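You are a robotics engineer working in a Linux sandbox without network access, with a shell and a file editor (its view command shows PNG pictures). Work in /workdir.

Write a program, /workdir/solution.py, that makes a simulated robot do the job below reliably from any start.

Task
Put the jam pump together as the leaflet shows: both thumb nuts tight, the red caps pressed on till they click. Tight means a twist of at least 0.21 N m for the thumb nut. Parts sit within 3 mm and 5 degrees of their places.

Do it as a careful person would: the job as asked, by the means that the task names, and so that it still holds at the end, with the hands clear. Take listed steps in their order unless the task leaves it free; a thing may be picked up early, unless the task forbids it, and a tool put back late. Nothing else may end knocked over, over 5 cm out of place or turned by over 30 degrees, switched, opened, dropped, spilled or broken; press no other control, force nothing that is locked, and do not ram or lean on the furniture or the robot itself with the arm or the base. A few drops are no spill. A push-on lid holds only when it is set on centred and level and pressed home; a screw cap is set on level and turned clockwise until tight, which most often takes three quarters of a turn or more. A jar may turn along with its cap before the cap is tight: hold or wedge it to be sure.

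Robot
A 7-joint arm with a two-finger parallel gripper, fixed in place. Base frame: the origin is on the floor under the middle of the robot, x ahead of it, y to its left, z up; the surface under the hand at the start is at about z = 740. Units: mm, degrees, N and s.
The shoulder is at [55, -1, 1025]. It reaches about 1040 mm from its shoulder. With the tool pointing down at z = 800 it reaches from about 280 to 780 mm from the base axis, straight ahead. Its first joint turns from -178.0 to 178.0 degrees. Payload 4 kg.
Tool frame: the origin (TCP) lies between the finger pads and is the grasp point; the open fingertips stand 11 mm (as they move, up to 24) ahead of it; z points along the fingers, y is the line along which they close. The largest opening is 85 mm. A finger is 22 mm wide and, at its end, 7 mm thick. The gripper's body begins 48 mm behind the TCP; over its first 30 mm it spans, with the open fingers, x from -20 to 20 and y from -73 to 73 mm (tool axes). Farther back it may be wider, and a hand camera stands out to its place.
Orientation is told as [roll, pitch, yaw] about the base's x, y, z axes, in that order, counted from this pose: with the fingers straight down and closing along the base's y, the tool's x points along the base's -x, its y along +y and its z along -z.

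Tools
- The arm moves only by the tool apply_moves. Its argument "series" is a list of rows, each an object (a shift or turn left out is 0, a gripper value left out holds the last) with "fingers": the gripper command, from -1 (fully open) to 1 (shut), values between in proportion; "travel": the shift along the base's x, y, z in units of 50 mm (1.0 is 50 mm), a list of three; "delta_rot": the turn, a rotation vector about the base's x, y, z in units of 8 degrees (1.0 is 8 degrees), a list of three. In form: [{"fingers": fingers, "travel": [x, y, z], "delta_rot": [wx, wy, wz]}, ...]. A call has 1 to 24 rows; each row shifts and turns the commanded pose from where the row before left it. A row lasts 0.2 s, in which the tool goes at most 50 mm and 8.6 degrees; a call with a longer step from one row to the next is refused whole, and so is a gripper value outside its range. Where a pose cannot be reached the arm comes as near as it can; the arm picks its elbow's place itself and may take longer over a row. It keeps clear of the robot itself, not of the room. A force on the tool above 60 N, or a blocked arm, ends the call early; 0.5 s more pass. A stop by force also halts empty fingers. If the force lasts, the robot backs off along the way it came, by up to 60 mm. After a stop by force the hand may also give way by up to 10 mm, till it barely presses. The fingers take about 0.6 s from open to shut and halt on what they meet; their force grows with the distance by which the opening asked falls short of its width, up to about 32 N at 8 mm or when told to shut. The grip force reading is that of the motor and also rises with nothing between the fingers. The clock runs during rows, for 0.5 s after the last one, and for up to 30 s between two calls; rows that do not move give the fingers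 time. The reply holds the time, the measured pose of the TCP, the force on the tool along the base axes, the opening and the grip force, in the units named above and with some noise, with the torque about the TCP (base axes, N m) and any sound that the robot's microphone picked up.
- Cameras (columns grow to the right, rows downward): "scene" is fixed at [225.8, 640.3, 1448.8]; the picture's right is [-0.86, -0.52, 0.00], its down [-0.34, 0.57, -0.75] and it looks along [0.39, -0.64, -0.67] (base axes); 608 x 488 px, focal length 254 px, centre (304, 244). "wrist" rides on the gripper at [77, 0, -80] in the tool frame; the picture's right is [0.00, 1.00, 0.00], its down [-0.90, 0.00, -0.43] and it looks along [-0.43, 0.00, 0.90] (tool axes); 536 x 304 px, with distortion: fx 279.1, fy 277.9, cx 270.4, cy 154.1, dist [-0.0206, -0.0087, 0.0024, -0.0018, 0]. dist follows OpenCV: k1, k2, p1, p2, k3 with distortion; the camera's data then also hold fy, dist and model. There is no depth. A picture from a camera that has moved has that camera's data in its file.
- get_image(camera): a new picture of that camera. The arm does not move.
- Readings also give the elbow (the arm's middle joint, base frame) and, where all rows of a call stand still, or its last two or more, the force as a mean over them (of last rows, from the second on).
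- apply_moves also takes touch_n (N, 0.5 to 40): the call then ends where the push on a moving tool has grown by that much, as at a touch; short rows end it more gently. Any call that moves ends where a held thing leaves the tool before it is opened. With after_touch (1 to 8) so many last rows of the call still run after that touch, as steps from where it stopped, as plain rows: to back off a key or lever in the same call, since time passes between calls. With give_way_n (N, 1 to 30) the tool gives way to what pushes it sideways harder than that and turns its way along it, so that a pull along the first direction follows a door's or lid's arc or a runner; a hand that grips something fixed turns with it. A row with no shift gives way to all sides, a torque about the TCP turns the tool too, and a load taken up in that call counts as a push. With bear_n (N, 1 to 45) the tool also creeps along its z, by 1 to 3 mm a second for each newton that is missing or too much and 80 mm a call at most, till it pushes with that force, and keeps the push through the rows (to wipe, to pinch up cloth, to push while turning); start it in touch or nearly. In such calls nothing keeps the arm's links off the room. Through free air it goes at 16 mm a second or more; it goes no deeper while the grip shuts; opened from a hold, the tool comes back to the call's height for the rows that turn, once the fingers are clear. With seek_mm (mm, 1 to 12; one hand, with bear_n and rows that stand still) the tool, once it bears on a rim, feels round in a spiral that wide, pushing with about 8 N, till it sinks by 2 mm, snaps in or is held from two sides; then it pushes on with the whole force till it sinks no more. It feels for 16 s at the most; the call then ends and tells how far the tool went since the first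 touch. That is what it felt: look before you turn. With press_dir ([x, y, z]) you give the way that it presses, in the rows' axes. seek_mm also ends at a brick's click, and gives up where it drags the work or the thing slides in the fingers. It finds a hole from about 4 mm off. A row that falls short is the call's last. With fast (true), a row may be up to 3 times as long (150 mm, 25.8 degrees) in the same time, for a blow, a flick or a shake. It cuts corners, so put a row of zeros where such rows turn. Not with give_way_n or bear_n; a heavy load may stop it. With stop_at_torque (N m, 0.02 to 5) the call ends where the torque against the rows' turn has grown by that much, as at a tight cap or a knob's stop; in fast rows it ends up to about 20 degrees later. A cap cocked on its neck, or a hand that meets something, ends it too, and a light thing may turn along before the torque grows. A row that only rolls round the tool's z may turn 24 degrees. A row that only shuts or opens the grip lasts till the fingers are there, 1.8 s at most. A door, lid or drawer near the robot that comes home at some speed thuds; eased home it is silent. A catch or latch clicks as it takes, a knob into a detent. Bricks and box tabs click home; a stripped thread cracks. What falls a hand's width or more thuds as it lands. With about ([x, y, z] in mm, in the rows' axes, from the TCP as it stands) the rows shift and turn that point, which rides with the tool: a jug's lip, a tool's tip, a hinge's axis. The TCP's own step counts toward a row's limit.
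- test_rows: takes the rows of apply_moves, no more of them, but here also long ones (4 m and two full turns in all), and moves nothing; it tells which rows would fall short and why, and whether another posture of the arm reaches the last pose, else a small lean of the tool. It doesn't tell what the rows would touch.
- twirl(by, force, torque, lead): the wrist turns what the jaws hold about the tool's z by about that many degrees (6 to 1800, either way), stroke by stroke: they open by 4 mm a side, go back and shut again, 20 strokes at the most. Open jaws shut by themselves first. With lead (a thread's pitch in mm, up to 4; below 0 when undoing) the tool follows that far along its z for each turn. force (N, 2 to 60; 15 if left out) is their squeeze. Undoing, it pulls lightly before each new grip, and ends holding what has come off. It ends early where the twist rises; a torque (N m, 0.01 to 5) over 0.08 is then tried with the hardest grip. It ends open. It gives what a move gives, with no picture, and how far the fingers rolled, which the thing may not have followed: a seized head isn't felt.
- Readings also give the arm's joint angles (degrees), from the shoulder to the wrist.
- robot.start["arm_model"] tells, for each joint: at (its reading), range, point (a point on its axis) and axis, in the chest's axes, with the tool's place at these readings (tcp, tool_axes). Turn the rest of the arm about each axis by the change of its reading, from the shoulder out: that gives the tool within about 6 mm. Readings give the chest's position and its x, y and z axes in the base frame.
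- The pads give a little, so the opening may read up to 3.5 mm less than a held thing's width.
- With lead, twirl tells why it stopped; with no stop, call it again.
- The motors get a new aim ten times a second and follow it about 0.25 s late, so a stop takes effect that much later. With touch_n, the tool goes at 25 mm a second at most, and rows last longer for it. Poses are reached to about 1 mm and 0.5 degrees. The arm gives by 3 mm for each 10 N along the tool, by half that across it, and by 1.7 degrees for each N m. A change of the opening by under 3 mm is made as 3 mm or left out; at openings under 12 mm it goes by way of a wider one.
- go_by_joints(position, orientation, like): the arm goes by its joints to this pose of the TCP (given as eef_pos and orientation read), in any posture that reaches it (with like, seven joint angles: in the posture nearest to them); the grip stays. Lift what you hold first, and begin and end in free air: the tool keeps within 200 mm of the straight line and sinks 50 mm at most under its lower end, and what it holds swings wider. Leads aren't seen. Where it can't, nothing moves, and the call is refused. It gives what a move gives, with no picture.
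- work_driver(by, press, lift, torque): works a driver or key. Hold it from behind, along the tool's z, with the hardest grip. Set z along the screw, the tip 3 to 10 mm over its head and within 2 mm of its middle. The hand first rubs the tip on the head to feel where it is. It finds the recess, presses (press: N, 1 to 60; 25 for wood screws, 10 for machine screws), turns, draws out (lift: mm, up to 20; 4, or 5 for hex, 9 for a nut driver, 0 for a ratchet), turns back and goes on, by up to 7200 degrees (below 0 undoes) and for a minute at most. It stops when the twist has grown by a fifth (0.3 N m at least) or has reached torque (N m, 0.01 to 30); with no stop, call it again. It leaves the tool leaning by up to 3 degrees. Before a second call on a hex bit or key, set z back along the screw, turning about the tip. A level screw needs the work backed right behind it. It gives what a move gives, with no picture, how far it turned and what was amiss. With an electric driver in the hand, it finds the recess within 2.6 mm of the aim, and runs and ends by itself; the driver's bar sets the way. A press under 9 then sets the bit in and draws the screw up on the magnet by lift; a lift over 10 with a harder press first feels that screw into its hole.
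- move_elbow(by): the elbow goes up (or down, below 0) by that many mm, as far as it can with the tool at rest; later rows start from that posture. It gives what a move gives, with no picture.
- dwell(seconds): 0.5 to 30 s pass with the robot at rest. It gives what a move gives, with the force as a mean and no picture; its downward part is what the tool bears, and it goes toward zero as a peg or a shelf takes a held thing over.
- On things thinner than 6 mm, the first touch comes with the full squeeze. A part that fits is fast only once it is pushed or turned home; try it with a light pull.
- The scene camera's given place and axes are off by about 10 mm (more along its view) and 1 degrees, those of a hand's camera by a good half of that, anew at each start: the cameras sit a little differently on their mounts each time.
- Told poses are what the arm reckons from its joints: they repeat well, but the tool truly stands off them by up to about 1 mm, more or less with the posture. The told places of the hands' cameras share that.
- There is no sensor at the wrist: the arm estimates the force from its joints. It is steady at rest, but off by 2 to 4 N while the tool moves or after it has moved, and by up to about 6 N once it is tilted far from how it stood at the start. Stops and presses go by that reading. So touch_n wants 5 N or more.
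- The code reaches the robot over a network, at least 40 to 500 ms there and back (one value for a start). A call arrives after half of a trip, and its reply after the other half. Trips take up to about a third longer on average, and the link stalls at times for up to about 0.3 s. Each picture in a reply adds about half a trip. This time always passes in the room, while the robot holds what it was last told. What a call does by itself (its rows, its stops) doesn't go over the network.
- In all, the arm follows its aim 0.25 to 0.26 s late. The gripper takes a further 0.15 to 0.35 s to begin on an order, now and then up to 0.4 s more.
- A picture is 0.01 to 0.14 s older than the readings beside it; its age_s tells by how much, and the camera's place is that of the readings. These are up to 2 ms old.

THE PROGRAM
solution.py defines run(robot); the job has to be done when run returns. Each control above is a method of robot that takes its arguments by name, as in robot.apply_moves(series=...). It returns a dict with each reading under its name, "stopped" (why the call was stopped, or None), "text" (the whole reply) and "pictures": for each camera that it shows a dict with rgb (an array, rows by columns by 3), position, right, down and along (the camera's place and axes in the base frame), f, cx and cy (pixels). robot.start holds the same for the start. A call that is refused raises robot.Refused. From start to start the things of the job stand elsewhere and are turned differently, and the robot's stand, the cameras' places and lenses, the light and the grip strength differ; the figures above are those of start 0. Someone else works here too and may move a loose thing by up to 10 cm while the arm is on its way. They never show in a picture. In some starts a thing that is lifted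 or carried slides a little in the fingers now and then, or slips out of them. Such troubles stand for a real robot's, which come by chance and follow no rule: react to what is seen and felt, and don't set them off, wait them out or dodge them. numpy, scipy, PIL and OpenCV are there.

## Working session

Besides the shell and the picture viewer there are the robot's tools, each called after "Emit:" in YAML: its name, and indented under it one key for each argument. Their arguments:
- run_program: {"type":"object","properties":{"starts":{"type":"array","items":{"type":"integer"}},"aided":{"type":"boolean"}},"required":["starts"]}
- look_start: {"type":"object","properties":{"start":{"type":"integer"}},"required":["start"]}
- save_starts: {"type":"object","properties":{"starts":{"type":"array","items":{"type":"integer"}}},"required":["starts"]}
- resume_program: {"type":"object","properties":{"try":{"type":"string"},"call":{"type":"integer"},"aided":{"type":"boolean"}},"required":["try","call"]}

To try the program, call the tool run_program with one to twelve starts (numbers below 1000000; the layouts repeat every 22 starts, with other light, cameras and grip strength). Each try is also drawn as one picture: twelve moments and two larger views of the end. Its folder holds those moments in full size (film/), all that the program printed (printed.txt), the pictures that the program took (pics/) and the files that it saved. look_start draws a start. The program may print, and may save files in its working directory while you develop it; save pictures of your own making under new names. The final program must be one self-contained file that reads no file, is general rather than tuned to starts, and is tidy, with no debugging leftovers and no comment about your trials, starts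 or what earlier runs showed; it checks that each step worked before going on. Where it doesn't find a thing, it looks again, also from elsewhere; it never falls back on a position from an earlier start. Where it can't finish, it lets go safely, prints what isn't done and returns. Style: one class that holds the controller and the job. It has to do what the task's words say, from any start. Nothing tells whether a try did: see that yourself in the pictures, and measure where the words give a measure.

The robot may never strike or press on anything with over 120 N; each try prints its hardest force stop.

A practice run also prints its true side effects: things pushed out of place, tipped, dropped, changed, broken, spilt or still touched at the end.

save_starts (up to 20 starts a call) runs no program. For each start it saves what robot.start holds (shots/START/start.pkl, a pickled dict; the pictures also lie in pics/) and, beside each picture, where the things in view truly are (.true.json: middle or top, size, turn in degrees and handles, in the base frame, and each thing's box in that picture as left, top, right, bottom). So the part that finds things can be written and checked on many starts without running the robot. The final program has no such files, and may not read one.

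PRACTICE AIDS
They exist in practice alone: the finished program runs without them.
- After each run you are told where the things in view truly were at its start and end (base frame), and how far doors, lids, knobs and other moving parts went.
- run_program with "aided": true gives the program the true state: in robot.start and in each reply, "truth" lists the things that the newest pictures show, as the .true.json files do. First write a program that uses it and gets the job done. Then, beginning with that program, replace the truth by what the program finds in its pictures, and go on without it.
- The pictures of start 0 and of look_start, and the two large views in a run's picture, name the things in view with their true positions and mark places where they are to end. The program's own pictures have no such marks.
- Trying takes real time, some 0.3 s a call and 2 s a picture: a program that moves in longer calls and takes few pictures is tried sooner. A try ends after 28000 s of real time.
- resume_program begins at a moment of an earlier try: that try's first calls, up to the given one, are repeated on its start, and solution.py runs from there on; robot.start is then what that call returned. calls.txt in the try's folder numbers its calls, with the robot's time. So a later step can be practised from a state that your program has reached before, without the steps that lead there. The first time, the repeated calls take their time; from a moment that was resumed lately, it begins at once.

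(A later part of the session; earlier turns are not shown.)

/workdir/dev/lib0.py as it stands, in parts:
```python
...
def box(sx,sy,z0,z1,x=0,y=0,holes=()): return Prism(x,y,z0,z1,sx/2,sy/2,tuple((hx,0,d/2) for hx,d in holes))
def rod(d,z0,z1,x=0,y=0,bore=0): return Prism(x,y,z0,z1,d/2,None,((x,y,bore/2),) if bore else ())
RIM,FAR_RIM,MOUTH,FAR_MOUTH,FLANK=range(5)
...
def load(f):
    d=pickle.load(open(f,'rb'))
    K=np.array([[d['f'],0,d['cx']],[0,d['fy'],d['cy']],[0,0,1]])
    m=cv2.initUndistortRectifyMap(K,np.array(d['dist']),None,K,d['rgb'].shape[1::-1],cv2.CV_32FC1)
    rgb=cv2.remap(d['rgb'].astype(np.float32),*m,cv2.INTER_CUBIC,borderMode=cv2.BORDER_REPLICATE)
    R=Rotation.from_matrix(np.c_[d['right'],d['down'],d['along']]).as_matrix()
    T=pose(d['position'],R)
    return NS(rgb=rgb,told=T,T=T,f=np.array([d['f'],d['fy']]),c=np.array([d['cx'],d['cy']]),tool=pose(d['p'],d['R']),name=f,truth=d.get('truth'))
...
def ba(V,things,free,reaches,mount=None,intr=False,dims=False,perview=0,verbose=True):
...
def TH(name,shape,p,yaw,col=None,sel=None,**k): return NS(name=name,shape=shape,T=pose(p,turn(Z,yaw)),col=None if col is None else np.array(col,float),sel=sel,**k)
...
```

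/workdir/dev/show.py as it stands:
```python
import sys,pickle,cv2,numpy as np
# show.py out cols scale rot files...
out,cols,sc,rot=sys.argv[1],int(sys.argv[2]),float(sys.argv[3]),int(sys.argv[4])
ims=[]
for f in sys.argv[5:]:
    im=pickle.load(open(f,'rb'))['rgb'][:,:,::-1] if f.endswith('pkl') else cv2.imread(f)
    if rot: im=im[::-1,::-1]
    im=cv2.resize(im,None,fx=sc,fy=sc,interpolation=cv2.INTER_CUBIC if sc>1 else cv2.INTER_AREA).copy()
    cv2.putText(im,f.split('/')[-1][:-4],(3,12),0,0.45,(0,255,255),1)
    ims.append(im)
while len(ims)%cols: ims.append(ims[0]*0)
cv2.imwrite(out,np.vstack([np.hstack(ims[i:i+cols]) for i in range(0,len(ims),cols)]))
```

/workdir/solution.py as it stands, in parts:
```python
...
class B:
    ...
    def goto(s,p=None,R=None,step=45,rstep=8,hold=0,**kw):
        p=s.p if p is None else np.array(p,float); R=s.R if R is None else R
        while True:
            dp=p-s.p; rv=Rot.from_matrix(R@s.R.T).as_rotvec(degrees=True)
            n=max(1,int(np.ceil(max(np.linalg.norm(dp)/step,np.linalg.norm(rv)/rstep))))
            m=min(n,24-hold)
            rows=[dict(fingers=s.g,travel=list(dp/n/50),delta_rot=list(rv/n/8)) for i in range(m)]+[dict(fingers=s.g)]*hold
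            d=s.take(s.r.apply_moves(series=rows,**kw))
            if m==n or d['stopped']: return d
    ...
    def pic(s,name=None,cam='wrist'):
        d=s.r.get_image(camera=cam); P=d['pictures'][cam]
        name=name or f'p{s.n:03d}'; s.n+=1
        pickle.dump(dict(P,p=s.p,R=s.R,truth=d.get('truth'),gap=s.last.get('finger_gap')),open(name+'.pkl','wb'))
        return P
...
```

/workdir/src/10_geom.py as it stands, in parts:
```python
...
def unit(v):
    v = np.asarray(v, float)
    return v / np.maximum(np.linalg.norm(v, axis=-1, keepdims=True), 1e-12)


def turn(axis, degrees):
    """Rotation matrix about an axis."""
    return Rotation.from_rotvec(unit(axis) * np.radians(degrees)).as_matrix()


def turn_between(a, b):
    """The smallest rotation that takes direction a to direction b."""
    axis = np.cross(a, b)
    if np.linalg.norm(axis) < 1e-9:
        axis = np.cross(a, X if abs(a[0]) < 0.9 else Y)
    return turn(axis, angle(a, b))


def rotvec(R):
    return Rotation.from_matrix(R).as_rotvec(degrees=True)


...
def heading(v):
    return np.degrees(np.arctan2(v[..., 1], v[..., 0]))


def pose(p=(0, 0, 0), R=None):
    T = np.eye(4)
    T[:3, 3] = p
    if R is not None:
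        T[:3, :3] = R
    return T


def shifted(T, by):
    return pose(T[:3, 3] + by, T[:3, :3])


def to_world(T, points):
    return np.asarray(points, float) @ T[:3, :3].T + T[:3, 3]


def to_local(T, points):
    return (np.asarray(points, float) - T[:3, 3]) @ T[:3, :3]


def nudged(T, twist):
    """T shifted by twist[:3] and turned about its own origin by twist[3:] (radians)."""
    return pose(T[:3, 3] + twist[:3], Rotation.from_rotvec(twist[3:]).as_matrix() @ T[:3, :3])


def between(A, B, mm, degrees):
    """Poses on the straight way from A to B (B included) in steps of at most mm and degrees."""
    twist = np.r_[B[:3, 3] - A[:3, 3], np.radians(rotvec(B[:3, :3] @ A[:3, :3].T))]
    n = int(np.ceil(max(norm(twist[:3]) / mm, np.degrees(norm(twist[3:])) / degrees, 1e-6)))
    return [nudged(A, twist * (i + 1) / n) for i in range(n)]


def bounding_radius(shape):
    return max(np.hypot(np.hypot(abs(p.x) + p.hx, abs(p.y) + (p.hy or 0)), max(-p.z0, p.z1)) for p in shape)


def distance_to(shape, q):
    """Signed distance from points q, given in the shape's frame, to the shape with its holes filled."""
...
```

```bash
cd /workdir; cut -c1-130 runs/006_start5/printed.txt | head -18; python3 - <<'E'
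import pickle,cv2,numpy as np
ims=[]
for i in (0,2,4,6):
    d=pickle.load(open(f'/workdir/runs/006_start5/p{i:03d}.pkl','rb')); print(d['p'],d['R'].round(2).tolist())
    ims.append(cv2.resize(d['rgb'][40:300,190:420,::-1],None,fx=2,fy=2,interpolation=cv2.INTER_CUBIC))
cv2.imwrite('/workdir/dev/v.png',np.hstack(ims))
E
```

```text
joints t 8.1 [500.0, -0.1, 999.8] [-0.2, -0.1, -180.0] F [-1.0, -1.6, 0.6] T [0.25, -0.2, 0.1] gap 85.2 0.1 stop None {'joint angl
dwell t 9.2 [500.0, -0.0, 1000.0] [-0.2, -0.1, -179.9] F [-1.0, -1.6, 0.7] T [0.27, -0.17, 0.09] gap 85.2 0.1 stop None {'mean for
dwell t 10.4 [500.0, -0.0, 999.9] [-0.2, -0.1, -179.9] F [-1.0, -1.7, 0.7] T [0.27, -0.19, 0.11] gap 85.2 0.1 stop None {'mean for
dwell t 11.5 [499.9, -0.0, 999.9] [-0.2, -0.1, -179.9] F [-1.1, -1.7, 0.7] T [0.26, -0.21, 0.09] gap 85.2 0.1 stop None {'mean for
fix t 12.3 [500.0, -0.3, 999.8] [0.2, 0.1, -180.0] F [-0.5, -2.0, 1.5] T [0.48, -0.11, 0.08] gap 85.2 0.2 stop None {'joint angles
fix t 13.1 [500.3, -0.0, 1000.6] [0.2, 0.0, -180.0] F [-0.5, -2.3, 0.0] T [0.38, -0.05, -0.01] gap 85.2 0.0 stop None {'joint angl
fix t 14.0 [500.2, -0.1, 999.6] [0.2, 0.0, -180.0] F [-0.3, -1.4, 0.2] T [0.18, -0.06, 0.1] gap 85.2 0.0 stop None {'joint angles'
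still t 14.8 [500.2, -0.1, 999.6] [0.2, 0.0, -180.0] F [-0.3, -1.5, 0.2] T [0.19, -0.06, 0.1] gap 85.2 0.0 stop None {'mean force'
still t 15.6 [500.2, -0.1, 999.6] [0.2, 0.1, -180.0] F [-0.3, -1.4, 0.3] T [0.19, -0.05, 0.11] gap 85.2 0.1 stop None {'mean force
+.2 t 16.5 [500.2, -0.1, 999.6] [0.2, 0.0, -180.0] F [-0.3, -1.5, 0.2] T [0.19, -0.07, 0.11] gap 85.2 0.1 stop None {'joint angles
+.2 t 17.3 [500.2, -0.1, 999.6] [0.2, 0.1, -180.0] F [-0.3, -1.4, 0.3] T [0.18, -0.05, 0.1] gap 85.2 0.0 stop None {'joint angles'
+.2 t 18.1 [500.2, -0.1, 999.6] [0.2, 0.0, -180.0] F [-0.3, -1.5, 0.2] T [0.19, -0.06, 0.09] gap 85.2 0.0 stop None {'joint angles
+.2 t 18.9 [500.3, 0.9, 999.9] [0.2, 0.1, -180.0] F [-0.6, -1.4, 0.3] T [0.11, -0.19, 0.01] gap 85.2 0.0 stop None {'joint angles'
-.2 t 19.8 [500.2, 0.8, 999.8] [0.2, 0.0, -180.0] F [-0.6, -1.3, 0.3] T [0.11, -0.2, 0.02] gap 85.2 0.0 stop None {'joint angles':
-.2 t 20.6 [500.2, 0.8, 999.8] [0.2, 0.1, -180.0] F [-0.5, -1.4, 0.3] T [0.11, -0.2, 0.02] gap 85.2 0.0 stop None {'joint angles':
-.2 t 21.4 [500.3, 0.8, 999.8] [0.2, 0.0, -180.0] F [-0.6, -1.3, 0.4] T [0.1, -0.2, 0.02] gap 85.2 0.1 stop None {'joint angles': 
-.2 t 22.3 [500.1, -0.3, 999.5] [0.2, 0.0, -180.0] F [-0.6, -1.2, 0.2] T [0.18, -0.15, 0.01] gap 85.2 0.0 stop None {'joint angles
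real 13.524980545043945
[ 483.1 -275.5 1117.5] [[-0.35, -0.94, 0.01], [-0.94, 0.35, 0.0], [-0.0, -0.01, -1.0]]
[ 482.8 -276.6 1116.2] [[0.94, -0.35, 0.0], [-0.35, -0.94, -0.01], [0.0, 0.01, -1.0]]
[ 483.1 -276.6 1116.4] [[0.35, 0.94, -0.01], [0.94, -0.35, 0.0], [0.0, -0.01, -1.0]]
[ 483.3 -276.7 1116.1] [[0.34, 0.94, 0.0], [0.94, -0.34, -0.0], [-0.0, 0.0, -1.0]]
```

View /workdir/dev/v.png

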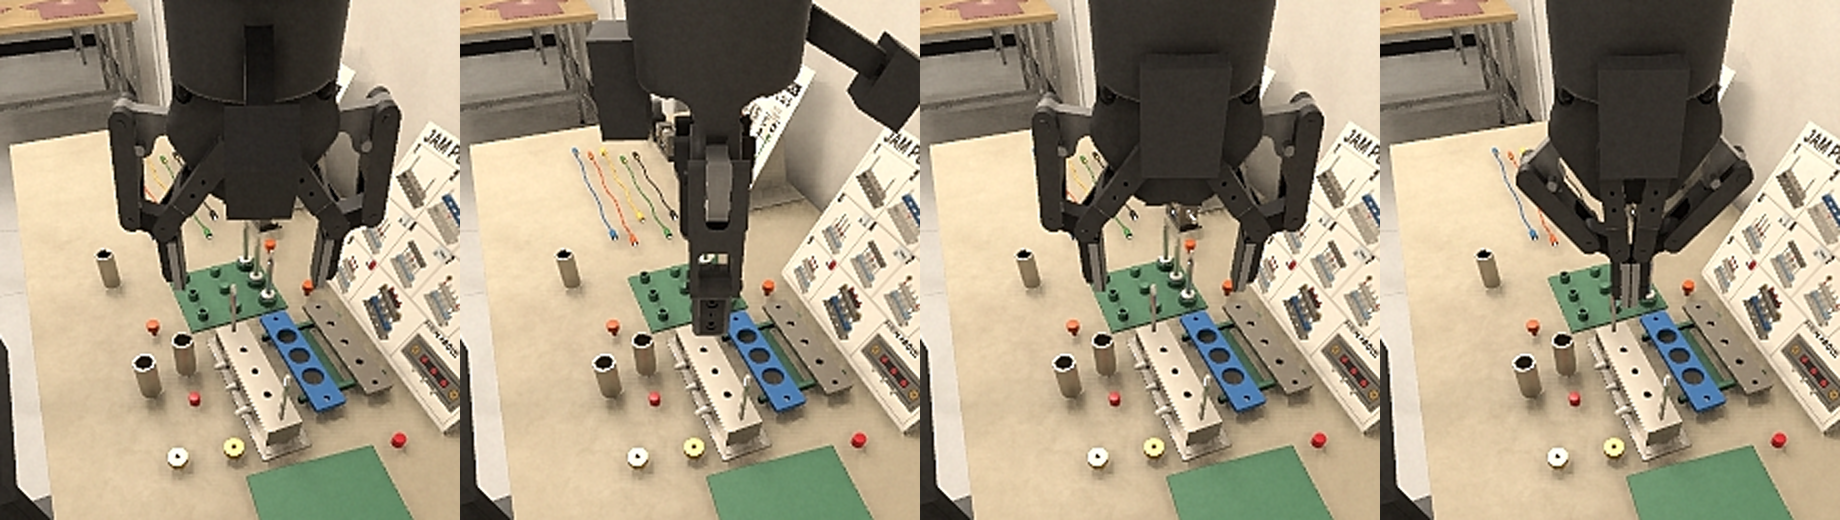

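```bash
cd /workdir
python3 - <<'E'
import pickle,cv2,numpy as np
np.set_printoptions(suppress=True,precision=0)
def bp(i,k,x,y,ax,val):
    d=pickle.load(open(f'/workdir/runs/006_start5/p{i:03d}.pkl','rb'))
    u=(x-460*k)/2+190; v=y/2+40
    r=d['right']*(u-d['cx'])/d['f']+d['down']*(v-d['cy'])/d['f']+d['along']
    o=d['R'].T@(d['position']-d['p']); r=d['R'].T@r
    return o+r*(val-o[ax])/r[ax]
print('side'); 
for n,x,y,val in[('tipL',692,333,50),('tipR',727,333,50),('knuckL',688,280,70),('knuckR',741,280,70),('baseL',636,70,0),('baseR',797,70,0),('boxBL',600,139,17),('boxBR',647,139,17),('boxTL',587,40,17),('cam a',848,92,14),('cam b',895,128,14),('cam c',884,33,-14),('brk',812,5,-5),('brk',806,45,5)]: print(n,bp(2,1,x,y,1,val))
print('front')
for n,x,y,val in[('tip',185,290,11),('tip',312,287,11),('cam',226,218,90),('cam',292,218,90),('cam',222,108,100),('cam',298,108,100),('knuck',118,222,18),('drv',110,105,18),('fing',160,243,11),('fing',163,275,8),('base',165,70,0),('base',352,70,0)]: print(n,bp(0,0,x,y,0,val))
print('closed')
for n,x,y,val in[('tip',1622,308,-11),('tip',1641,308,-11),('drv',1517,175,-18),('drv',1752,175,-18),('kn',1585,250,-18),('kn',1683,250,-18),('f',1610,290,-8),('f',1655,290,-8),('box',1600,178,-58),('box',1680,178,-58)]: print(n,bp(6,3,x,y,0,val))
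E
python3 dev/show.py dev/v.png 3 1 0 runs/006_start5/p00{5,7,9}.pkl
```

```text
side
tipL [ 3. 50.  3.]
tipR [24. 50.  3.]
knuckL [  1.  70. -50.]
knuckR [ 25.  70. -49.]
baseL [ -23.    0. -110.]
baseR [  50.    0. -109.]
boxBL [-40.  17. -89.]
boxBR [-18.  17. -88.]
boxTL [ -39.   17. -124.]
cam a [  71.   14. -105.]
cam b [ 97.  14. -92.]
cam c [  89.  -14. -119.]
brk [  52.   -5. -130.]
brk [  51.    5. -119.]
front
tip [11. 28.  4.]
tip [ 11. -55.   2.]
cam [ 90.  -1. -90.]
cam [ 90. -24. -90.]
cam [ 100.    0. -127.]
cam [ 100.  -20. -127.]
knuck [ 18.  59. -47.]
drv [  18.   50. -101.]
fing [ 11.  39. -30.]
fing [ 8. 41. -5.]
base [  -0.   27. -109.]
base [   0.  -57. -108.]
closed
tip [-11.   9.  17.]
tip [-11.  22.  17.]
drv [-18. -45. -73.]
drv [-18.  72. -73.]
kn [-18. -13. -32.]
kn [-18.  43. -31.]
f [-8.  1.  5.]
f [-8. 31.  5.]
box [-58.  -3. -90.]
box [-58.  29. -90.]
```

View /workdir/dev/v.png

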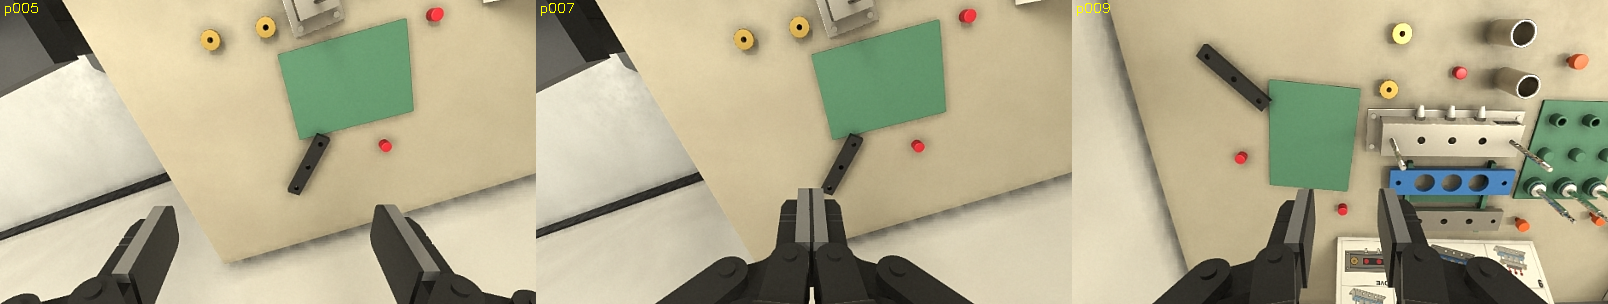

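```bash
cd /workdir && cat > dev/cal2.py <<'E'
exec(open('/workdir/dev/lib0.py').read())
for mode in (0,1,2):
    V=[load(f) for f in sorted(glob.glob('/workdir/runs/005_start5/p0*.pkl'))]
    M0=np.mean([inv(v.tool)@v.told for v in V],0); M0[:3,:3]=Rotation.from_matrix(M0[:3,:3]).as_matrix()
    if mode==0:
        print(M0.round(4).tolist())
        for v in V[:16]: print(v.tool[:3,3],heading(v.tool[:3,0]).round(),v.told[:3,3]-(v.tool@M0)[:3,3],rotvec(v.told[:3,:3]@(v.tool@M0)[:3,:3].T))
    for v in V:
        if mode==1: v.T=v.told=v.tool@M0
        if mode==2: v.T=v.told=pose(v.tool[:3,3],v.told[:3,:3]@M0[:3,:3].T)@M0
    seat=TH('seat',[box(227.7,51.7,-4.8,4.8,holes=[(x,37.5) for x in three]+[(x,9.5) for x in(-98,98)])],[668,-76,759],-90,[-1,0,1])
    clamp=TH('clamp',[box(228,48,-5,5,holes=[(x,13.5) for x in three]+[(x,9.3) for x in(-98,98)])],[755,-75.5,759],-89.7,sel=lambda E:E[:,9]==MOUTH)
    peg=TH('peg',[box(176,200,0,6)],[615,150,740],-90,[-1,1,0])
    pump=TH('pump',[box(268,80,0,6),box(228,56,6,46,holes=[(x,12.5) for x in three]),rod(7.7,46,140,98),rod(7.7,46,140,-98)],[574.3,-100.3,739.3],-90,sel=lambda E:(E[:,9]==MOUTH)|(E[:,10]>1))
    cyl=[TH('cyl',[rod(36,0,70,bore=28.2)],[x,y,739.3],0,round=1,sel=lambda E:E[:,9]==MOUTH) for x,y in((410.5,-41.5),(480.3,-15.5),(402,265))]
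    things=[seat,clamp,pump]+cyl
    mount=np.eye(4)
    ba(V,things,[seat,peg],[10,10,8,6,4,3],mount,verbose=False)
    ba(V,things,things,[3,2,2,2,2,2,2,2],mount)
E
timeout 200 python3 dev/cal2.py
```

```text
[[-0.0001, -0.9028, -0.43, 76.9098], [1.0, 0.0, -0.0004, 0.354], [0.0004, -0.43, 0.9028, -80.3425], [0.0, 0.0, 0.0, 1.0]]
[ 536.8  -76.3 1085.8] 0.0 [-0.36 -0.29 -0.38] [-0.07 -0.   -0.04]
[ 586.2  -96.1 1014.6] -50.0 [-0.28 -0.59  0.13] [-0.06 -0.07  0.02]
[ 570.2 -128.   981.9] -90.0 [-0.37 -0.41 -0.34] [ 0.02 -0.07  0.04]
[ 536.9 -115.7  980.3] -130.0 [-0.43 -0.79 -0.  ] [-0.01 -0.06  0.  ]
[ 506.4 -112.9  953.2] -150.0 [-0.14 -0.83 -0.02] [-0.01  0.03 -0.03]
[ 569.3 -188.5  927.4] -90.0 [-0.05 -0.55 -0.15] [ 0.02 -0.04  0.05]
[ 648.1 -139.9  937.8] -40.0 [-0.41 -0.31  0.03] [-0.04  0.03 -0.01]
[536.2 -75.4 924.9] 0.0 [-0.42 -0.15 -0.09] [-0.02 -0.   -0.05]
[655.  -77.3 950.9] -0.0 [-0.99 -0.41  0.42] [-0.02 -0.07 -0.02]
[615.9 -20.7 953.4] 50.0 [-0.94 -0.41 -0.1 ] [-0.03 -0.05  0.01]
[570.5  23.8 938. ] 90.0 [-0.96 -0.95  0.11] [-0.03 -0.05  0.01]
[503.1 -20.1 945.8] 140.0 [-0.55 -1.02 -0.13] [-0.04 -0.04  0.02]
[570.6 -92.6 987.1] 90.0 [-0.98 -0.36 -0.03] [-0.1  -0.04 -0.03]
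[ 687.9 -101.9  909.1] 50.0 [-0.87 -0.3   0.04] [-0.1  -0.06 -0.05]
[676.1 -75.7 909.2] 0.0 [-0.48 -0.39 -0.14] [-0.04 -0.01  0.03]
[595.9 150.3 934.2] -0.0 [-0.2  -0.25  0.07] [-0.02 -0.06 -0.02]
mount [-1.21  1.54 -5.69] [ 0.18 -0.09  0.33] [279.1 277.9] [270.4 154.1]
mad 0.175 [('seat', array([666.99, -76.4 , 758.88]), np.float64(-89.56)), ('clamp', array([754.94, -75.73, 758.76]), np.float64(-89.58)), ('pump', array([ 574.2 , -100.23,  739.81]), np.float64(-89.98)), ('cyl', array([410.72, -41.46, 738.85]), np.float64(0.0)), ('cyl', array([480.21, -15.45, 738.76]), np.float64(0.0)), ('cyl', array([401.8 , 265.13, 738.63]), np.float64(0.0))]
mount [-1.74  1.45 -5.28] [ 0.17 -0.04  0.3 ] [279.1 277.9] [270.4 154.1]
mad 0.196 [('seat', array([667.4 , -75.55, 758.48]), np.float64(-89.51)), ('clamp', array([755.29, -74.79, 758.38]), np.float64(-89.56)), ('pump', array([574.65, -99.46, 739.47]), np.float64(-89.94)), ('cyl', array([411.14, -40.84, 738.49]), np.float64(-0.0)), ('cyl', array([480.58, -14.8 , 738.43]), np.float64(-0.0)), ('cyl', array([402.61, 265.77, 738.54]), np.float64(0.0))]
mount [-1.7   1.34 -5.24] [ 0.17 -0.06  0.3 ] [279.1 277.9] [270.4 154.1]
mad 0.185 [('seat', array([667.57, -75.65, 758.42]), np.float64(-89.52)), ('clamp', array([755.48, -74.91, 758.41]), np.float64(-89.54)), ('pump', array([574.76, -99.53, 739.37]), np.float64(-89.96)), ('cyl', array([411.21, -40.88, 738.29]), np.float64(-0.0)), ('cyl', array([480.71, -14.86, 738.25]), np.float64(-0.0)), ('cyl', array([402.66, 265.83, 738.36]), np.float64(0.0))]
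```

```bash
cd /workdir && cat > src/00_head.py <<'E'
"""Puts the jam pump together in the order of its leaflet.

The hand camera is calibrated on the kit itself. Every thing is a small solid model whose edges are
fitted to the pictures; grasps and paths are planned against these models. Units: mm, degrees, N.
"""
from collections import namedtuple
from itertools import product
from types import SimpleNamespace

import cv2
import numpy as np
from numpy.linalg import inv, norm
from scipy.spatial.transform import Rotation

X, Y, Z = np.eye(3)
FINGERS_DOWN = np.diag([-1.0, 1.0, -1.0])
WIDEST = 85.0

# A shape is a list of prisms along its z; hy is None for a round one; holes are (x, y, radius).
Prism = namedtuple("Prism", "x y z0 z1 hx hy holes")
RIM, FAR_RIM, MOUTH, FAR_MOUTH, FLANK = range(5)


def box(length, width, z0, z1, x=0.0, y=0.0, holes=()):
    return Prism(x, y, z0, z1, length / 2, width / 2, tuple((at, 0.0, d / 2) for at, d in holes))


def rod(diameter, z0, z1, x=0.0, y=0.0, bore=0.0):
    return Prism(x, y, z0, z1, diameter / 2, None, ((x, y, bore / 2),) if bore else ())


PORTS, STUDS, CUPS = (-50, 0, 50), (-98, 98), (-60, 0, 60)
CUP_ROW, BOARD = 66, 6
SHAPES = {
    "body": [box(268, 80, 0, BOARD), box(228, 56, BOARD, 46, holes=[(x, 12.5) for x in PORTS])]
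            + [rod(7.8, 46, 140, x) for x in STUDS] + [box(14, 23, 17, 31, x, -39.5) for x in PORTS]
            + [rod(11, BOARD, 9, x, y) for x in (-124, 124) for y in (-31, 31)],
    "rack": [box(176, 200, 0, BOARD)] + [rod(38, BOARD, 21.5, x, CUP_ROW, 29.8) for x in CUPS]
            + [rod(21, BOARD, 24, x, -68, 12.2) for x in CUPS] + [rod(25, BOARD, 23, x, -2) for x in CUPS],
    "mat": [box(150, 200, 0, BOARD)],
    "rest": [box(10, 160, 0, 14, x) for x in (-75, 75)] + [box(140, 24, 0, 4)],
    "leaflet": [box(430, 300, -4, 0, y=150)],
    "seat plate": [box(227.7, 51.7, 0, 10, holes=[(x, 37.5) for x in PORTS] + [(x, 9.5) for x in STUDS])],
    "clamp plate": [box(228, 48, 0, 10, holes=[(x, 13.5) for x in PORTS] + [(x, 9.4) for x in STUDS])],
    "yoke bar": [box(128, 24, 0, 12, holes=[(x, 9.4) for x in PORTS])],
    "check valve": [rod(10.8, 0, 16), rod(22.8, 16, 27.7)],
    "cylinder": [rod(35.7, 0, 70, bore=28.3)],
    "piston": [rod(26.7, 0, 21), rod(11.8, 21, 90.5), rod(7.7, 90.5, 113)],
    "thumb nut": [rod(17, 0, 7, bore=8.3), rod(29.4, 7, 20, bore=8.3)],
    "rod cap": [rod(18.5, 0, 16.5)],
}
E
cat > src/20_hand.py <<'E'


# ---------------------------------------------------------------- the hand

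def fingertip(gap):
    """How far the fingertips stand ahead of the TCP at this opening; they swing on a link."""
    return np.sqrt(57.5 ** 2 - (37 - (WIDEST - gap) / 2) ** 2) - 33.2


def hand_spheres(gap):
    """Spheres (x, y, z, radius) that fill fingers, gripper, camera and wrist, in the tool frame."""
    tip, pad = fingertip(gap), gap / 2
    finger = [(x, pad + 3.5, tip - 3.5 - z, 3.5) for x in (-7.5, -2.5, 2.5, 7.5) for z in range(0, 31, 6)]
    finger += [(x, pad + 8.5, tip - z, 5) for x in (-3, 3) for z in (11, 19, 27, 35)]
    finger += [(x, pad + y, tip - z, 9) for x in (-9, 0, 9) for y, z in ((8, 46), (20, 49))]
    for x, k in product((-9, 9), (0, 0.33, 0.67, 1)):
        finger.append((x, (1 - k) * (pad + 21) + k * 58, (1 - k) * (tip - 54) - k * (66 + gap / 4), 10))
        finger.append((x, (1 - k) * (pad + 6) + k * 13, (1 - k) * (tip - 50) - k * 80, 9))
    body = [(0, -15, -68, 20), (0, 15, -68, 20), (0, 0, -112, 40), (0, 0, -140, 42), (84, 0, -93, 21),
            (55, 0, -110, 11), (-44, 0, -97, 21), (-44, 0, -115, 21), (0, 0, -185, 72)]
    body += [(0, 0, z, 50) for z in (-230, -270, -310)]
    return np.array(finger + [(x, -y, z, r) for x, y, z, r in finger] + body, float)


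def finger_shape(gap):
    """What the fingers hide from the hand camera, with a little to spare, in the tool frame."""
    tip, pad = fingertip(gap), gap / 2
    return [prism for s in (1, -1) for prism in (
        box(24, 9.5, tip - 38, tip + 1.5, y=s * (pad + 3.5)), box(19, 9, tip - 38, tip - 2, y=s * (pad + 12)),
        box(40, 36, tip - 75, tip - 35, y=s * (pad + 15)))]


def shape_spheres(shape):
    """Points on a shape's surface, as spheres without radius."""
    points = []
    for p in shape:
        if p.hy is None:
            around = [(p.hx * np.cos(a), p.hx * np.sin(a)) for a in np.arange(12) * np.pi / 6]
        else:
            around = product(np.linspace(-p.hx, p.hx, int(p.hx / 6) + 2), (-p.hy, 0, p.hy))
        levels = np.linspace(p.z0, p.z1, int((p.z1 - p.z0) / 14) + 2)
        points += [(p.x + x, p.y + y, z, 0) for (x, y), z in product(around, levels)]
    return np.array(points)
E
cat > src/40_motion.py <<'E'


class JamPumpJob:
    """The controller and the job. A RuntimeError stands for a step that did not work."""

    def __init__(self, robot):
        self.robot = robot
        self.note(robot.start)
        self.aim = self.tool.copy()
        self.opening = WIDEST
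        model = robot.start["arm_model"]
        points = np.array(model["point"]) + robot.start["chest position"]
        self.shoulder = np.r_[points[0, :2], points[1, 2]]
        self.upper_arm, self.forearm = norm(points[3] - points[1]), norm(points[5] - points[3])
        self.hand_length = norm(self.tool[:3, 3] - points[5])
        self.told_mount = inv(self.tool) @ camera_pose(robot.start["pictures"]["wrist"])
        self.mount = self.told_mount.copy()
        self.table = 740.0
        self.balance = np.ones(3, np.float32)
        self.things = []
        self.held = None
        self.station = self.body = self.rack = None

    # ------------------------------------------------------------ the robot

    def note(self, reply):
        self.reply = reply
        R = Rotation.from_euler("xyz", reply["orientation"], degrees=True).as_matrix() @ FINGERS_DOWN
        self.tool = pose(reply["eef_pos"], R)
        self.gap = reply["finger_gap"]
        self.force = np.array(reply.get("mean force", reply["force"]), float)

    def command(self, control, **arguments):
        try:
            reply = getattr(self.robot, control)(**arguments)
        except self.robot.Refused as refusal:
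            raise RuntimeError(f"{control} was refused: {refusal}") from refusal
        if "eef_pos" in reply:
            self.note(reply)
        return reply

    def follow(self, poses, rest=0, **options):
        """Runs through the poses, one a row, then rests for some rows. Tells whether it got to the end."""
        poses = list(poses)
        poses += [poses[-1] if poses else self.aim] * rest
        fingers = float(np.clip(1 - 2 * self.opening / WIDEST, -1, 1))
        for first in range(0, len(poses), 24):
            rows, last = [], self.aim
            for T in poses[first:first + 24]:
                rows.append({"fingers": fingers, "travel": ((T[:3, 3] - last[:3, 3]) / 50).round(6).tolist(),
                             "delta_rot": (rotvec(T[:3, :3] @ last[:3, :3].T) / 8).round(6).tolist()})
                last = T
            reply = self.command("apply_moves", series=rows, **options)
            ended = bool(reply["stopped"]) or "out of reach" in reply["text"]
            self.aim = self.tool.copy() if ended or "bear_n" in options else last
            if ended:
                return False
        return True

    def move(self, goal, mm=45.0, rest=0, **options):
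        return self.follow(between(self.aim, goal, mm, 8.0), rest, **options)

    def set_opening(self, opening):
        self.opening = opening
        self.follow([], rest=1)

    def settle(self, goal, point=(0, 0, 0), mm=0.3, degrees=0.5, tries=4):
        """Corrects the aim until a point that rides with the tool is, seen from above, where the goal has it."""
        for _ in range(tries):
            miss = to_world(goal, point) - to_world(self.tool, point)
            twist = rotvec(goal[:3, :3] @ self.tool[:3, :3].T)
            if norm(miss[:2]) < mm and abs(twist[2]) < degrees and norm(twist) < 0.6:
                return
            twist = np.radians(twist * (0.8 if norm(twist[:2]) > 0.45 else Z * 0.8))
            shift = 0.8 * miss - np.cross(twist, self.tool[:3, :3] @ point)
            self.move(nudged(self.aim, np.r_[shift, twist]))

    # ------------------------------------------------------------ reach and room

    def posture(self, poses):
        """Joint angles, elbow and wrist for tool poses (n, 4, 4), with the elbow straight up."""
        R = poses[:, :3, :3]
        wrist = poses[:, :3, 3] - R[:, :, 2] * self.hand_length
        arm, a, b = wrist - self.shoulder, self.upper_arm, self.forearm
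        q1 = np.arctan2(arm[:, 1], arm[:, 0])
        q4 = np.arccos(np.clip(((arm ** 2).sum(1) - a * a - b * b) / (2 * a * b), -1, 1))
        q2 = np.arctan2(norm(arm[:, :2], axis=1), arm[:, 2]) - np.arctan2(b * np.sin(q4), a + b * np.cos(q4))
        M = Rotation.from_euler("ZY", np.c_[q1, q2 + q4]).inv().as_matrix() @ R * (-1, -1, 1)
        joints = np.c_[q1, q2, 0 * q1, q4, -np.arctan2(M[:, 1, 2], M[:, 0, 2]),
                       np.arccos(np.clip(M[:, 2, 2], -1, 1)), -np.arctan2(M[:, 2, 1], -M[:, 2, 0])]
        elbow = self.shoulder + a * np.c_[np.sin(q2) * np.cos(q1), np.sin(q2) * np.sin(q1), np.cos(q2)]
        return np.degrees(joints), elbow, wrist

    def reachable(self, poses):
        q = self.posture(np.array(poses))[0]
        return ((q > (-165, -60, -1, 14, -105, 10, -158)) & (q < (165, 120, 1, 141, 105, 113, 158))).all(1)

    def clearance(self, centres, radii=0.0, ignore=(), table=True):
        """The room around spheres in the base frame, counted up to 60 mm."""
        room = np.minimum(centres[..., 2] - self.table - radii, 60) if table else np.full(centres.shape[:-1], 60.0)
        radii = np.broadcast_to(radii, room.shape)
        for thing in self.things:
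            if thing is self.held or any(thing is other for other in ignore):
                continue
            near = norm(centres - thing.T[:3, 3], axis=-1) - radii < thing.radius + 60
            near &= centres[..., 2] - radii < top_of(thing) + 60
            if near.any():
                distance = distance_to(thing.shape, to_local(thing.T, centres[near])) - radii[near]
                room[near] = np.minimum(room[near], distance)
        return room

    def hand_room(self, poses, gap, ignore=(), table=True):
        """The least room around hand and forearm at each pose. All but the fingers keep 5 mm more."""
        poses, spheres = np.array(poses), hand_spheres(gap)
        centres = spheres[:, :3] @ poses[:, :3, :3].transpose(0, 2, 1) + poses[:, None, :3, 3]
        _, elbow, wrist = self.posture(poses)
        forearm = wrist[:, None] + np.array([0.2, 0.4, 0.7])[:, None] * (elbow - wrist)[:, None]
        radii = np.r_[spheres[:, 3] + 5 * (spheres[:, 3] > 15), 58, 58, 58]
        return self.clearance(np.concatenate([centres, forearm], 1), radii, ignore, table).min(1)

    def part_room(self, thing, poses, ignore=(), table=True):
        """The least room around a part at each of its poses."""
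        poses = np.array(poses)
        points = shape_spheres(thing.shape)[:, :3] @ poses[:, :3, :3].transpose(0, 2, 1) + poses[:, None, :3, 3]
        return self.clearance(points, 0.0, (thing, *ignore), table).min(1)

    def swing(self, start, goal):
        """Poses from start to goal round the shoulder, with the wrist rolling the way that its range allows."""
        def split(T):
            arm = T[:3, 3] - self.shoulder
            local = turn(Z, -heading(arm)) @ T[:3, :3]
            lean = turn_between(-Z, local[:, 2])
            return np.r_[heading(arm), norm(arm[:2]), T[2, 3], heading((lean.T @ local)[:, 0]), rotvec(lean)]

        def join(s):
            R = Rotation.from_rotvec(s[4:], degrees=True).as_matrix() @ turn(Z, s[3] + 180) @ FINGERS_DOWN
            return pose(np.r_[self.shoulder[:2], s[2]] + turn(Z, s[0]) @ X * s[1], turn(Z, s[0]) @ R)

        a, b = split(start), split(goal)
        rough = [join(a + (b - a) * k) for k in np.linspace(0, 1, 7)]
        pace = max(max(norm(B[:3, 3] - A[:3, 3]) / 47, norm(rotvec(B[:3, :3] @ A[:3, :3].T)) / 8.1)
                   for A, B in zip(rough, rough[1:]))
        n = max(1, int(np.ceil(6 * pace)))
        return [join(a + (b - a) * (i + 1) / n) for i in range(n)]

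    def raised(self, T, height):
        """The pose lifted to at least this height, and drawn in as far as the arm's length then asks."""
        T = shifted(T, Z * max(0.0, height - T[2, 3]))
        arm = T[:3, 3] - T[:3, 2] * self.hand_length - self.shoulder
        span = np.sqrt(max((self.upper_arm + self.forearm - 5) ** 2 - arm[2] ** 2, 0))
        return shifted(T, -unit(arm * (1, 1, 0)) * max(0.0, norm(arm[:2]) - span))

    def travel(self, goal):
        """Goes to the goal through free air: up as far as needed, across and down."""
        def room_at(poses):
            room = self.hand_room(poses, max(self.gap, self.opening))
            if self.held:
                room = np.minimum(room, self.part_room(self.held, np.array(poses) @ self.held.grip))
            return room

        wanted = min(18.0, room_at([self.aim, goal]).min() - 1)
        best, most = None, -np.inf
        low = min(self.aim[2, 3], goal[2, 3])
        for height in np.arange(low, max(low, self.table + 400) + 1, 25):
            up, over = self.raised(self.aim, height), self.raised(goal, height)
            across = self.swing(up, over)
            path = [*between(self.aim, up, 45, 8), up] if up[2, 3] > self.aim[2, 3] else [up][:len(across) < 0]
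            path += across + ([over] if over[2, 3] > goal[2, 3] else []) + between(over, goal, 45, 8)
            fine = [T for A, B in zip([self.aim] + path, path) for T in between(A, B, 16, 4.5)]
            from_ends = [min(norm(T[:2, 3] - E[:2, 3]) for E in (self.aim, goal)) for T in fine]
            spare = (room_at(fine) - np.minimum(wanted + 0.4 * np.array(from_ends), 22)).min()
            if spare > most:
                best, most = path, spare
            if spare >= 0:
                break
        if most < -14:
            raise RuntimeError("there is no free way for the hand")
        path = [T for A, B in zip([self.aim] + best, best) for T in between(A, B, 49.5, 8.5)]
        if not self.follow(path):
            raise RuntimeError(f"the arm stopped on its way: {self.reply['stopped'] or 'out of reach'}")

    def straighten_elbow(self):
        """Brings the elbow back on top, where the planning expects it."""
        goal = self.raised(self.aim, self.table + 300)
        self.travel(goal)
        self.go_by_joints(goal)

    def go_by_joints(self, goal):
        angles = Rotation.from_matrix(goal[:3, :3] @ FINGERS_DOWN).as_euler("xyz", degrees=True)
        self.command("go_by_joints", position=goal[:3, 3].tolist(), orientation=angles.tolist(),
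                     like=self.posture(goal[None])[0][0].tolist())
        self.aim = goal if norm(self.tool[:3, 3] - goal[:3, 3]) < 2 else self.tool.copy()

    def effort(self, poses):
        """About how many seconds it takes to get to each pose."""
        now = self.posture(self.aim[None])[0]
        return (np.abs(self.posture(np.array(poses))[0] - now) / (25, 25, 25, 40, 40, 40, 40)).max(1)

    def viewpoint(self, target, distance, side=0.0, lean=0.0):
        """A tool pose that shows the target from about this distance, side (a heading) and lean from above."""
        poses, costs = [], []
        wish = turn(Z, side) @ turn(Y, lean) @ Z
        inward = unit((self.shoulder - target) * (1, 1, 0))
        for pull, scale, inset in product((0, 0.2, 0.45, 0.8), (1, 1.25, 1.6), (10, 21)):
            back = unit(wish + pull * (inward + 0.5 * Z))
            base = turn_between(-Z, -back) @ FINGERS_DOWN @ turn(Y, inset)
            for R in Rotation.from_rotvec(np.outer(np.arange(0, 360, 15), back), degrees=True).as_matrix() @ base:
                poses.append(pose(target + back * distance * scale - R @ self.mount[:3, 3], R))
                costs.append(12 * pull + 8 * (scale - 1) + 0.3 * (inset < 15) + 4 * (1 + R[2, 2]))
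        poses = np.array(poses)
        costs = costs + 0.6 * self.effort(poses) + np.abs(self.posture(poses)[0][:, 6]) / 200
        usable = self.reachable(poses)
        poses = poses[usable][np.argsort(costs[usable])]
        for first in range(0, len(poses), 24):
            free = self.hand_room(poses[first:first + 24], max(self.gap, self.opening)) > 18
            if free.any():
                return poses[first + free.argmax()]
        raise RuntimeError("a place cannot be looked at")
E
sed -i 's/ else \[up\]\[:len(across) < 0\]/ else []/' src/40_motion.py
cat > src/30_image.py <<'E'


# ---------------------------------------------------------------- things and pictures

def new_thing(kind, T, shape=None):
    shape = shape or SHAPES[kind]
    return SimpleNamespace(kind=kind, T=T, shape=shape, radius=bounding_radius(shape), fitted=False, grip=None,
                           height=max(p.z1 for p in shape))


def middle_of(thing):
    return to_world(thing.T, Z * thing.height / 2)


def top_of(thing):
    return thing.T[2, 3] + max(thing.T[2, 2], 0) * thing.height + norm(thing.T[2, :2]) * thing.radius


def camera_pose(picture):
    axes = np.column_stack([picture["right"], picture["down"], picture["along"]])
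    return pose(picture["position"], Rotation.from_matrix(axes).as_matrix())


def new_view(picture, T):
    """A picture freed of its distortion, with the camera's pose T."""
    f, c = np.array([picture["f"], picture.get("fy", picture["f"])]), np.array([picture["cx"], picture["cy"]])
    rgb = np.asarray(picture["rgb"], np.float32)
    if "dist" in picture:
        K = np.array([[f[0], 0, c[0]], [0, f[1], c[1]], [0, 0, 1]])
        maps = cv2.initUndistortRectifyMap(K, np.array(picture["dist"]), None, K, rgb.shape[1::-1], cv2.CV_32FC1)
        rgb = np.clip(cv2.remap(rgb, *maps, cv2.INTER_CUBIC, borderMode=cv2.BORDER_REPLICATE), 0, 255)
    return SimpleNamespace(rgb=rgb, T=T, f=f, c=c, size=np.array(rgb.shape[1::-1]), fingers=None, cache={})


def project(view, points):
    q = to_local(view.T, points)
    return q[..., :2] / np.maximum(q[..., 2:], 1.0) * view.f + view.c


def rays_of(view, pixels):
    flat = (np.asarray(pixels, float) - view.c) / view.f
    return unit(np.concatenate([flat, np.ones(flat.shape[:-1] + (1,))], -1) @ view.T[:3, :3].T)


def on_level(view, pixels, z):
    """Where the rays through pixels meet the level z."""
    rays, eye = rays_of(view, pixels), view.T[:3, 3]
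    return eye + rays * (z - eye[2]) / np.minimum(rays[..., 2:], -0.05)


def colour_mask(view, colour):
    if colour not in view.cache:
        r, g, b = cv2.split(cv2.GaussianBlur(view.rgb, (0, 0), 0.7) + 4)
        view.cache[colour] = {
            "blue": lambda: (b > 1.5 * r) & (b > 1.1 * g) & (b > r + 15),
        }[colour]().astype(np.uint8)
    return view.cache[colour]


def patches(view, mask, z, least=12):
    """For each patch of a mask, seen as lying on the level z: its middle, length, width, heading and area."""
    found = []
    for contour in cv2.findContours(mask, cv2.RETR_EXTERNAL, cv2.CHAIN_APPROX_NONE)[0]:
        if cv2.contourArea(contour) >= least:
            flat = on_level(view, contour[:, 0], z)[:, :2].astype(np.float32)
            middle, (a, b), way = cv2.minAreaRect(flat)
            found.append(SimpleNamespace(middle=np.r_[middle, z], length=max(a, b), width=min(a, b),
                                         heading=way + 90 * (b > a), area=cv2.contourArea(flat)))
    return found
E
cat > src/50_survey.py <<'E'

    # ------------------------------------------------------------ looking

    def look(self):
        """Takes a picture with the hand camera."""
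        picture = self.command("get_image", camera="wrist")["pictures"]["wrist"]
        self.tool = pose(self.tool[:3, 3], camera_pose(picture)[:3, :3] @ self.told_mount[:3, :3].T)
        view = new_view(picture, self.tool @ self.mount)
        view.rgb *= self.balance
        view.fingers = new_thing("fingers", self.tool.copy(), finger_shape(self.gap))
        return view

    def look_at(self, target, distance, side=0.0, lean=0.0):
        self.travel(self.viewpoint(np.asarray(target, float), distance, side, lean))
        return self.look()

    def find_station(self):
        """Finds the blue seat plate; its frame, with y away from the robot, tells where the kit is."""
        picture = self.robot.start["pictures"]["scene"]
        scene = new_view(picture, camera_pose(picture))
        blue = sorted(patches(scene, colour_mask(scene, "blue"), self.table + 24, 5), key=lambda p: -p.area)
        arms = [p.middle - self.shoulder for p in blue if 30 < p.width < 110 and p.length < 300]
        hints = [heading(arm) for arm in arms if 350 < norm(arm[:2]) < 850][:1]
        for bearing in hints + [heading(self.tool[:3, 3] - self.shoulder), 0, -45, -90, 45, 90]:
            R = turn(Z, bearing) @ turn(Y, -30) @ turn(Z, 180) @ FINGERS_DOWN
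            self.go_by_joints(pose(np.r_[self.shoulder[:2], self.table + 360] + turn(Z, bearing) @ X * 480, R))
            self.set_opening(0)
            view = self.look()
            for patch in patches(view, colour_mask(view, "blue"), self.table + 24):
                if 210 < patch.length < 250 and 42 < patch.width < 70:
                    R = turn(Z, patch.heading)
                    R = R if R[:, 1] @ (patch.middle - self.shoulder) > 0 else turn(Z, 180) @ R
                    self.station = pose(np.r_[patch.middle[:2], self.table], R)
                    return view
        raise RuntimeError("the pump kit was not found")
E
cat > dev/harness.py <<'E'


# ======== dev harness
import pickle, time, signal, os, traceback
np.set_printoptions(suppress=True, precision=2, linewidth=200)
class Watchdog(BaseException): pass
class Dev(JamPumpJob):
    MAXCALLS=1500; MAXSIM=2200; MAXREAL=2400; VERB=False
    def __init__(s,robot):
        s.ncall=0; s.npic=0; s.t0=time.time(); s.sim0=robot.start['t']; s.treal={}
        s.logf=open('log.txt','w')
        super().__init__(robot)
        pickle.dump(robot.start,open('start.pkl','wb'))
    def log(s,*a):
        print(f'[{s.ncall} {s.reply["t"]:.0f}s p{s.npic}]',*a,file=s.logf,flush=True)
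    def command(s,control,**k):
        s.ncall+=1
        if s.ncall>s.MAXCALLS or s.reply['t']-s.sim0>s.MAXSIM or time.time()-s.t0>s.MAXREAL: raise Watchdog()
        t=time.time(); r=super().command(control,**k); s.treal[control]=s.treal.get(control,0)+time.time()-t
        if control=='get_image':
            P=r['pictures'][k['camera']]
            pickle.dump(dict(P,p=s.tool[:3,3].copy(),R=s.tool[:3,:3].copy(),gap=s.gap,truth=r.get('truth'),call=s.ncall,reply={a:b for a,b in s.reply.items() if a not in('pictures','truth')},
               state={a:b for a,b in vars(s).items() if a in('things','held','station','body','rack','mount','told_mount','table','balance','aim','opening')}),open(f'p{s.npic:03d}.pkl','wb')); s.npic+=1
            s.log('  . pic')
        else:
            ex={a:b for a,b in r.items() if a not in('t','eef_pos','orientation','force','ft_torque','finger_gap','gripper_force','stopped','text','pictures','truth','elbow','chest position','chest axes','arm_model','joint angles','mean force',"joints allow a turn about the tool's z of")}
            s.log('  .',control[:5],len(k.get('series',[])),{a:b for a,b in k.items() if a not in('series','position','orientation','like')} or '',r['eef_pos'],r['orientation'],'F',s.force,'T',r['ft_torque'],'gap',r['finger_gap'],r['gripper_force'],'q3',r['joint angles'][2],'q7',r['joint angles'][6],str(ex).replace("the force on the tool changed by as much as was asked; the commanded pose now lies on the row's line, as far along as the tool got",'TOUCH') if ex else '')
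        return r
def alarm(*a): raise Watchdog()
def run(robot):
    job=Job(robot)
    try:
        signal.signal(signal.SIGALRM,alarm); signal.alarm(job.MAXREAL+30)
    except Exception as e: print('no alarm',e)
    try: job.run()
    except Watchdog: print('WATCHDOG')
    except Exception: print(traceback.format_exc()[-700:])
    print('real',round(time.time()-job.t0),'cpu',round(time.process_time()),'pics',job.npic,{a:round(b) for a,b in job.treal.items()},time.strftime('%H:%M:%S',time.gmtime(job.t0)))
E
cat > dev/j_survey.py <<'E'
class Job(Dev):
    MAXCALLS=60; MAXSIM=150; MAXREAL=200
    def run(s):
        s.find_station(); S=s.station; h=heading(S[:3,0])
        s.things=[new_thing('leaflet',S@pose((0,150,0),turn(X,50))),new_thing('x',S,[box(1000,600,0,140)])]
        for u,v,z,tilt in ((280,0,400,27),(260,-210,400,17),(0,-230,400,15),(-260,-210,400,17),(-280,20,400,27)):
            eye=to_world(S,(u,v,z)); 
            R=S[:3,:3]@turn(Z,90)@turn(Y,-tilt)@turn(Z,180)@FINGERS_DOWN
            T=s.raised(pose(eye-R@s.mount[:3,3],R),0)
            s.log(s.posture(T[None])[0],s.reachable([T]))
            s.travel(T); s.look()
        for (u,v),d,side,lean in (((-80,-30),300,180,25),((0,-30),280,90,15),((30,-30),300,0,25)):
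            s.look_at(to_world(S,(u,v,30)),d,h+side,lean)
E
cat > dev/build.sh <<'E'
#!/bin/bash
cd /workdir
if [ -z "$1" ]; then cat src/*.py > solution.py; else cat src/*.py dev/harness.py dev/$1.py > solution.py; fi
python3 -m py_compile solution.py && wc -l solution.py
E
chmod +x dev/build.sh; dev/build.sh j_survey
cat > dev/fake.py <<'E'
# kinematic dry run with a fake robot
import sys,pickle,os,json
os.makedirs('/tmp/fk',exist_ok=True); os.chdir('/tmp/fk')
exec(open('/workdir/solution.py').read())
class Fake:
    class Refused(Exception): pass
    def __init__(s,n):
        s.start=pickle.load(open(f'/workdir/shots/{n}/start.pkl','rb')); s.d=dict(s.start); s.T=pose(s.d['eef_pos'],FINGERS_DOWN)
        s.seat=[t for c in('scene','wrist') for t in json.load(open(f'/workdir/shots/{n}/pics/000_{c}.true.json'))['things'] if t['name']=='seat plate'][0]
    def rep(s,dt):
        s.d=dict(s.d,t=s.d['t']+dt,eef_pos=s.T[:3,3].round(1).tolist(),orientation=Rotation.from_matrix(s.T[:3,:3]@FINGERS_DOWN).as_euler('xyz',degrees=True).round(1).tolist()); return s.d
    def apply_moves(s,series,**k):
        assert 0<len(series)<=24
        for r in series:
            assert norm(r['travel'])<=1 and norm(r['delta_rot'])*8<=8.6
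            s.T=nudged(s.T,np.r_[np.array(r['travel'])*50,np.radians(r['delta_rot'])*8])
        return s.rep(.2*len(series)+.7)
    def go_by_joints(s,position,orientation,like):
        s.T=pose(position,Rotation.from_euler('xyz',orientation,degrees=True).as_matrix()@FINGERS_DOWN); return s.rep(7)
    def get_image(s,camera):
        P=dict(s.start['pictures']['wrist']); C=s.T@inv(pose(s.start['eef_pos'],FINGERS_DOWN))@camera_pose(P)
        P.update(position=C[:3,3],right=C[:3,0],down=C[:3,1],along=C[:3,2],rgb=np.full((304,536,3),150,np.uint8))
        uv=project(new_view(P,C),to_world(pose(s.seat['centre'],turn(Z,s.seat['yaw'])),[(114,26,5),(114,-26,5),(-114,-26,5),(-114,26,5)]))
        cv2.fillConvexPoly(P['rgb'],uv.astype(np.int32),(40,100,200)); return dict(pictures=dict(wrist=P))
for n in range(24):
    f=Fake(n); print(n,end=' '); run(f); print('   ',round(f.d['t']),[l.strip() for l in open('log.txt') if 'False' in l])
E
timeout 300 python3 dev/fake.py 2>&1 | sed "s/{.*}//" | paste - - | cut -c1-250
```

```text
640 solution.py
0 real 0 cpu 1 pics 9  08:12:45	    25 []
1 real 0 cpu 1 pics 9  08:12:45	    26 []
2 real 0 cpu 1 pics 9  08:12:45	    25 []
3 real 0 cpu 1 pics 9  08:12:45	    26 []
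4 real 0 cpu 1 pics 9  08:12:45	    25 []
5 real 0 cpu 1 pics 9  08:12:45	    26 []
6 real 0 cpu 1 pics 9  08:12:45	    25 []
7 real 0 cpu 2 pics 9  08:12:45	    25 []
8 real 0 cpu 2 pics 9  08:12:46	    25 ['[3 8s p1] [[-58.52  61.26  -0.    13.52 -22.81  90.35  55.5 ]] [False]']
9 real 0 cpu 2 pics 9  08:12:46	    25 []
10 real 0 cpu 2 pics 9  08:12:46	    25 []
11 real 0 cpu 2 pics 9  08:12:46	    26 []
12 real 0 cpu 2 pics 9  08:12:46	    25 []
13 real 0 cpu 2 pics 9  08:12:46	    25 []
14 real 0 cpu 3 pics 9  08:12:46	    25 []
15 real 0 cpu 3 pics 9  08:12:46	    25 []
16 real 0 cpu 3 pics 9  08:12:46	    25 []
17 real 0 cpu 3 pics 9  08:12:47	    25 []
18 real 0 cpu 3 pics 9  08:12:47	    26 []
19 real 0 cpu 3 pics 9  08:12:47	    26 []
20 real 0 cpu 3 pics 9  08:12:47	    25 []
21 real 0 cpu 4 pics 9  08:12:47	    24 []
22 real 0 cpu 4 pics 9  08:12:47	    25 []
23 real 0 cpu 4 pics 9  08:12:47	    26 []
```

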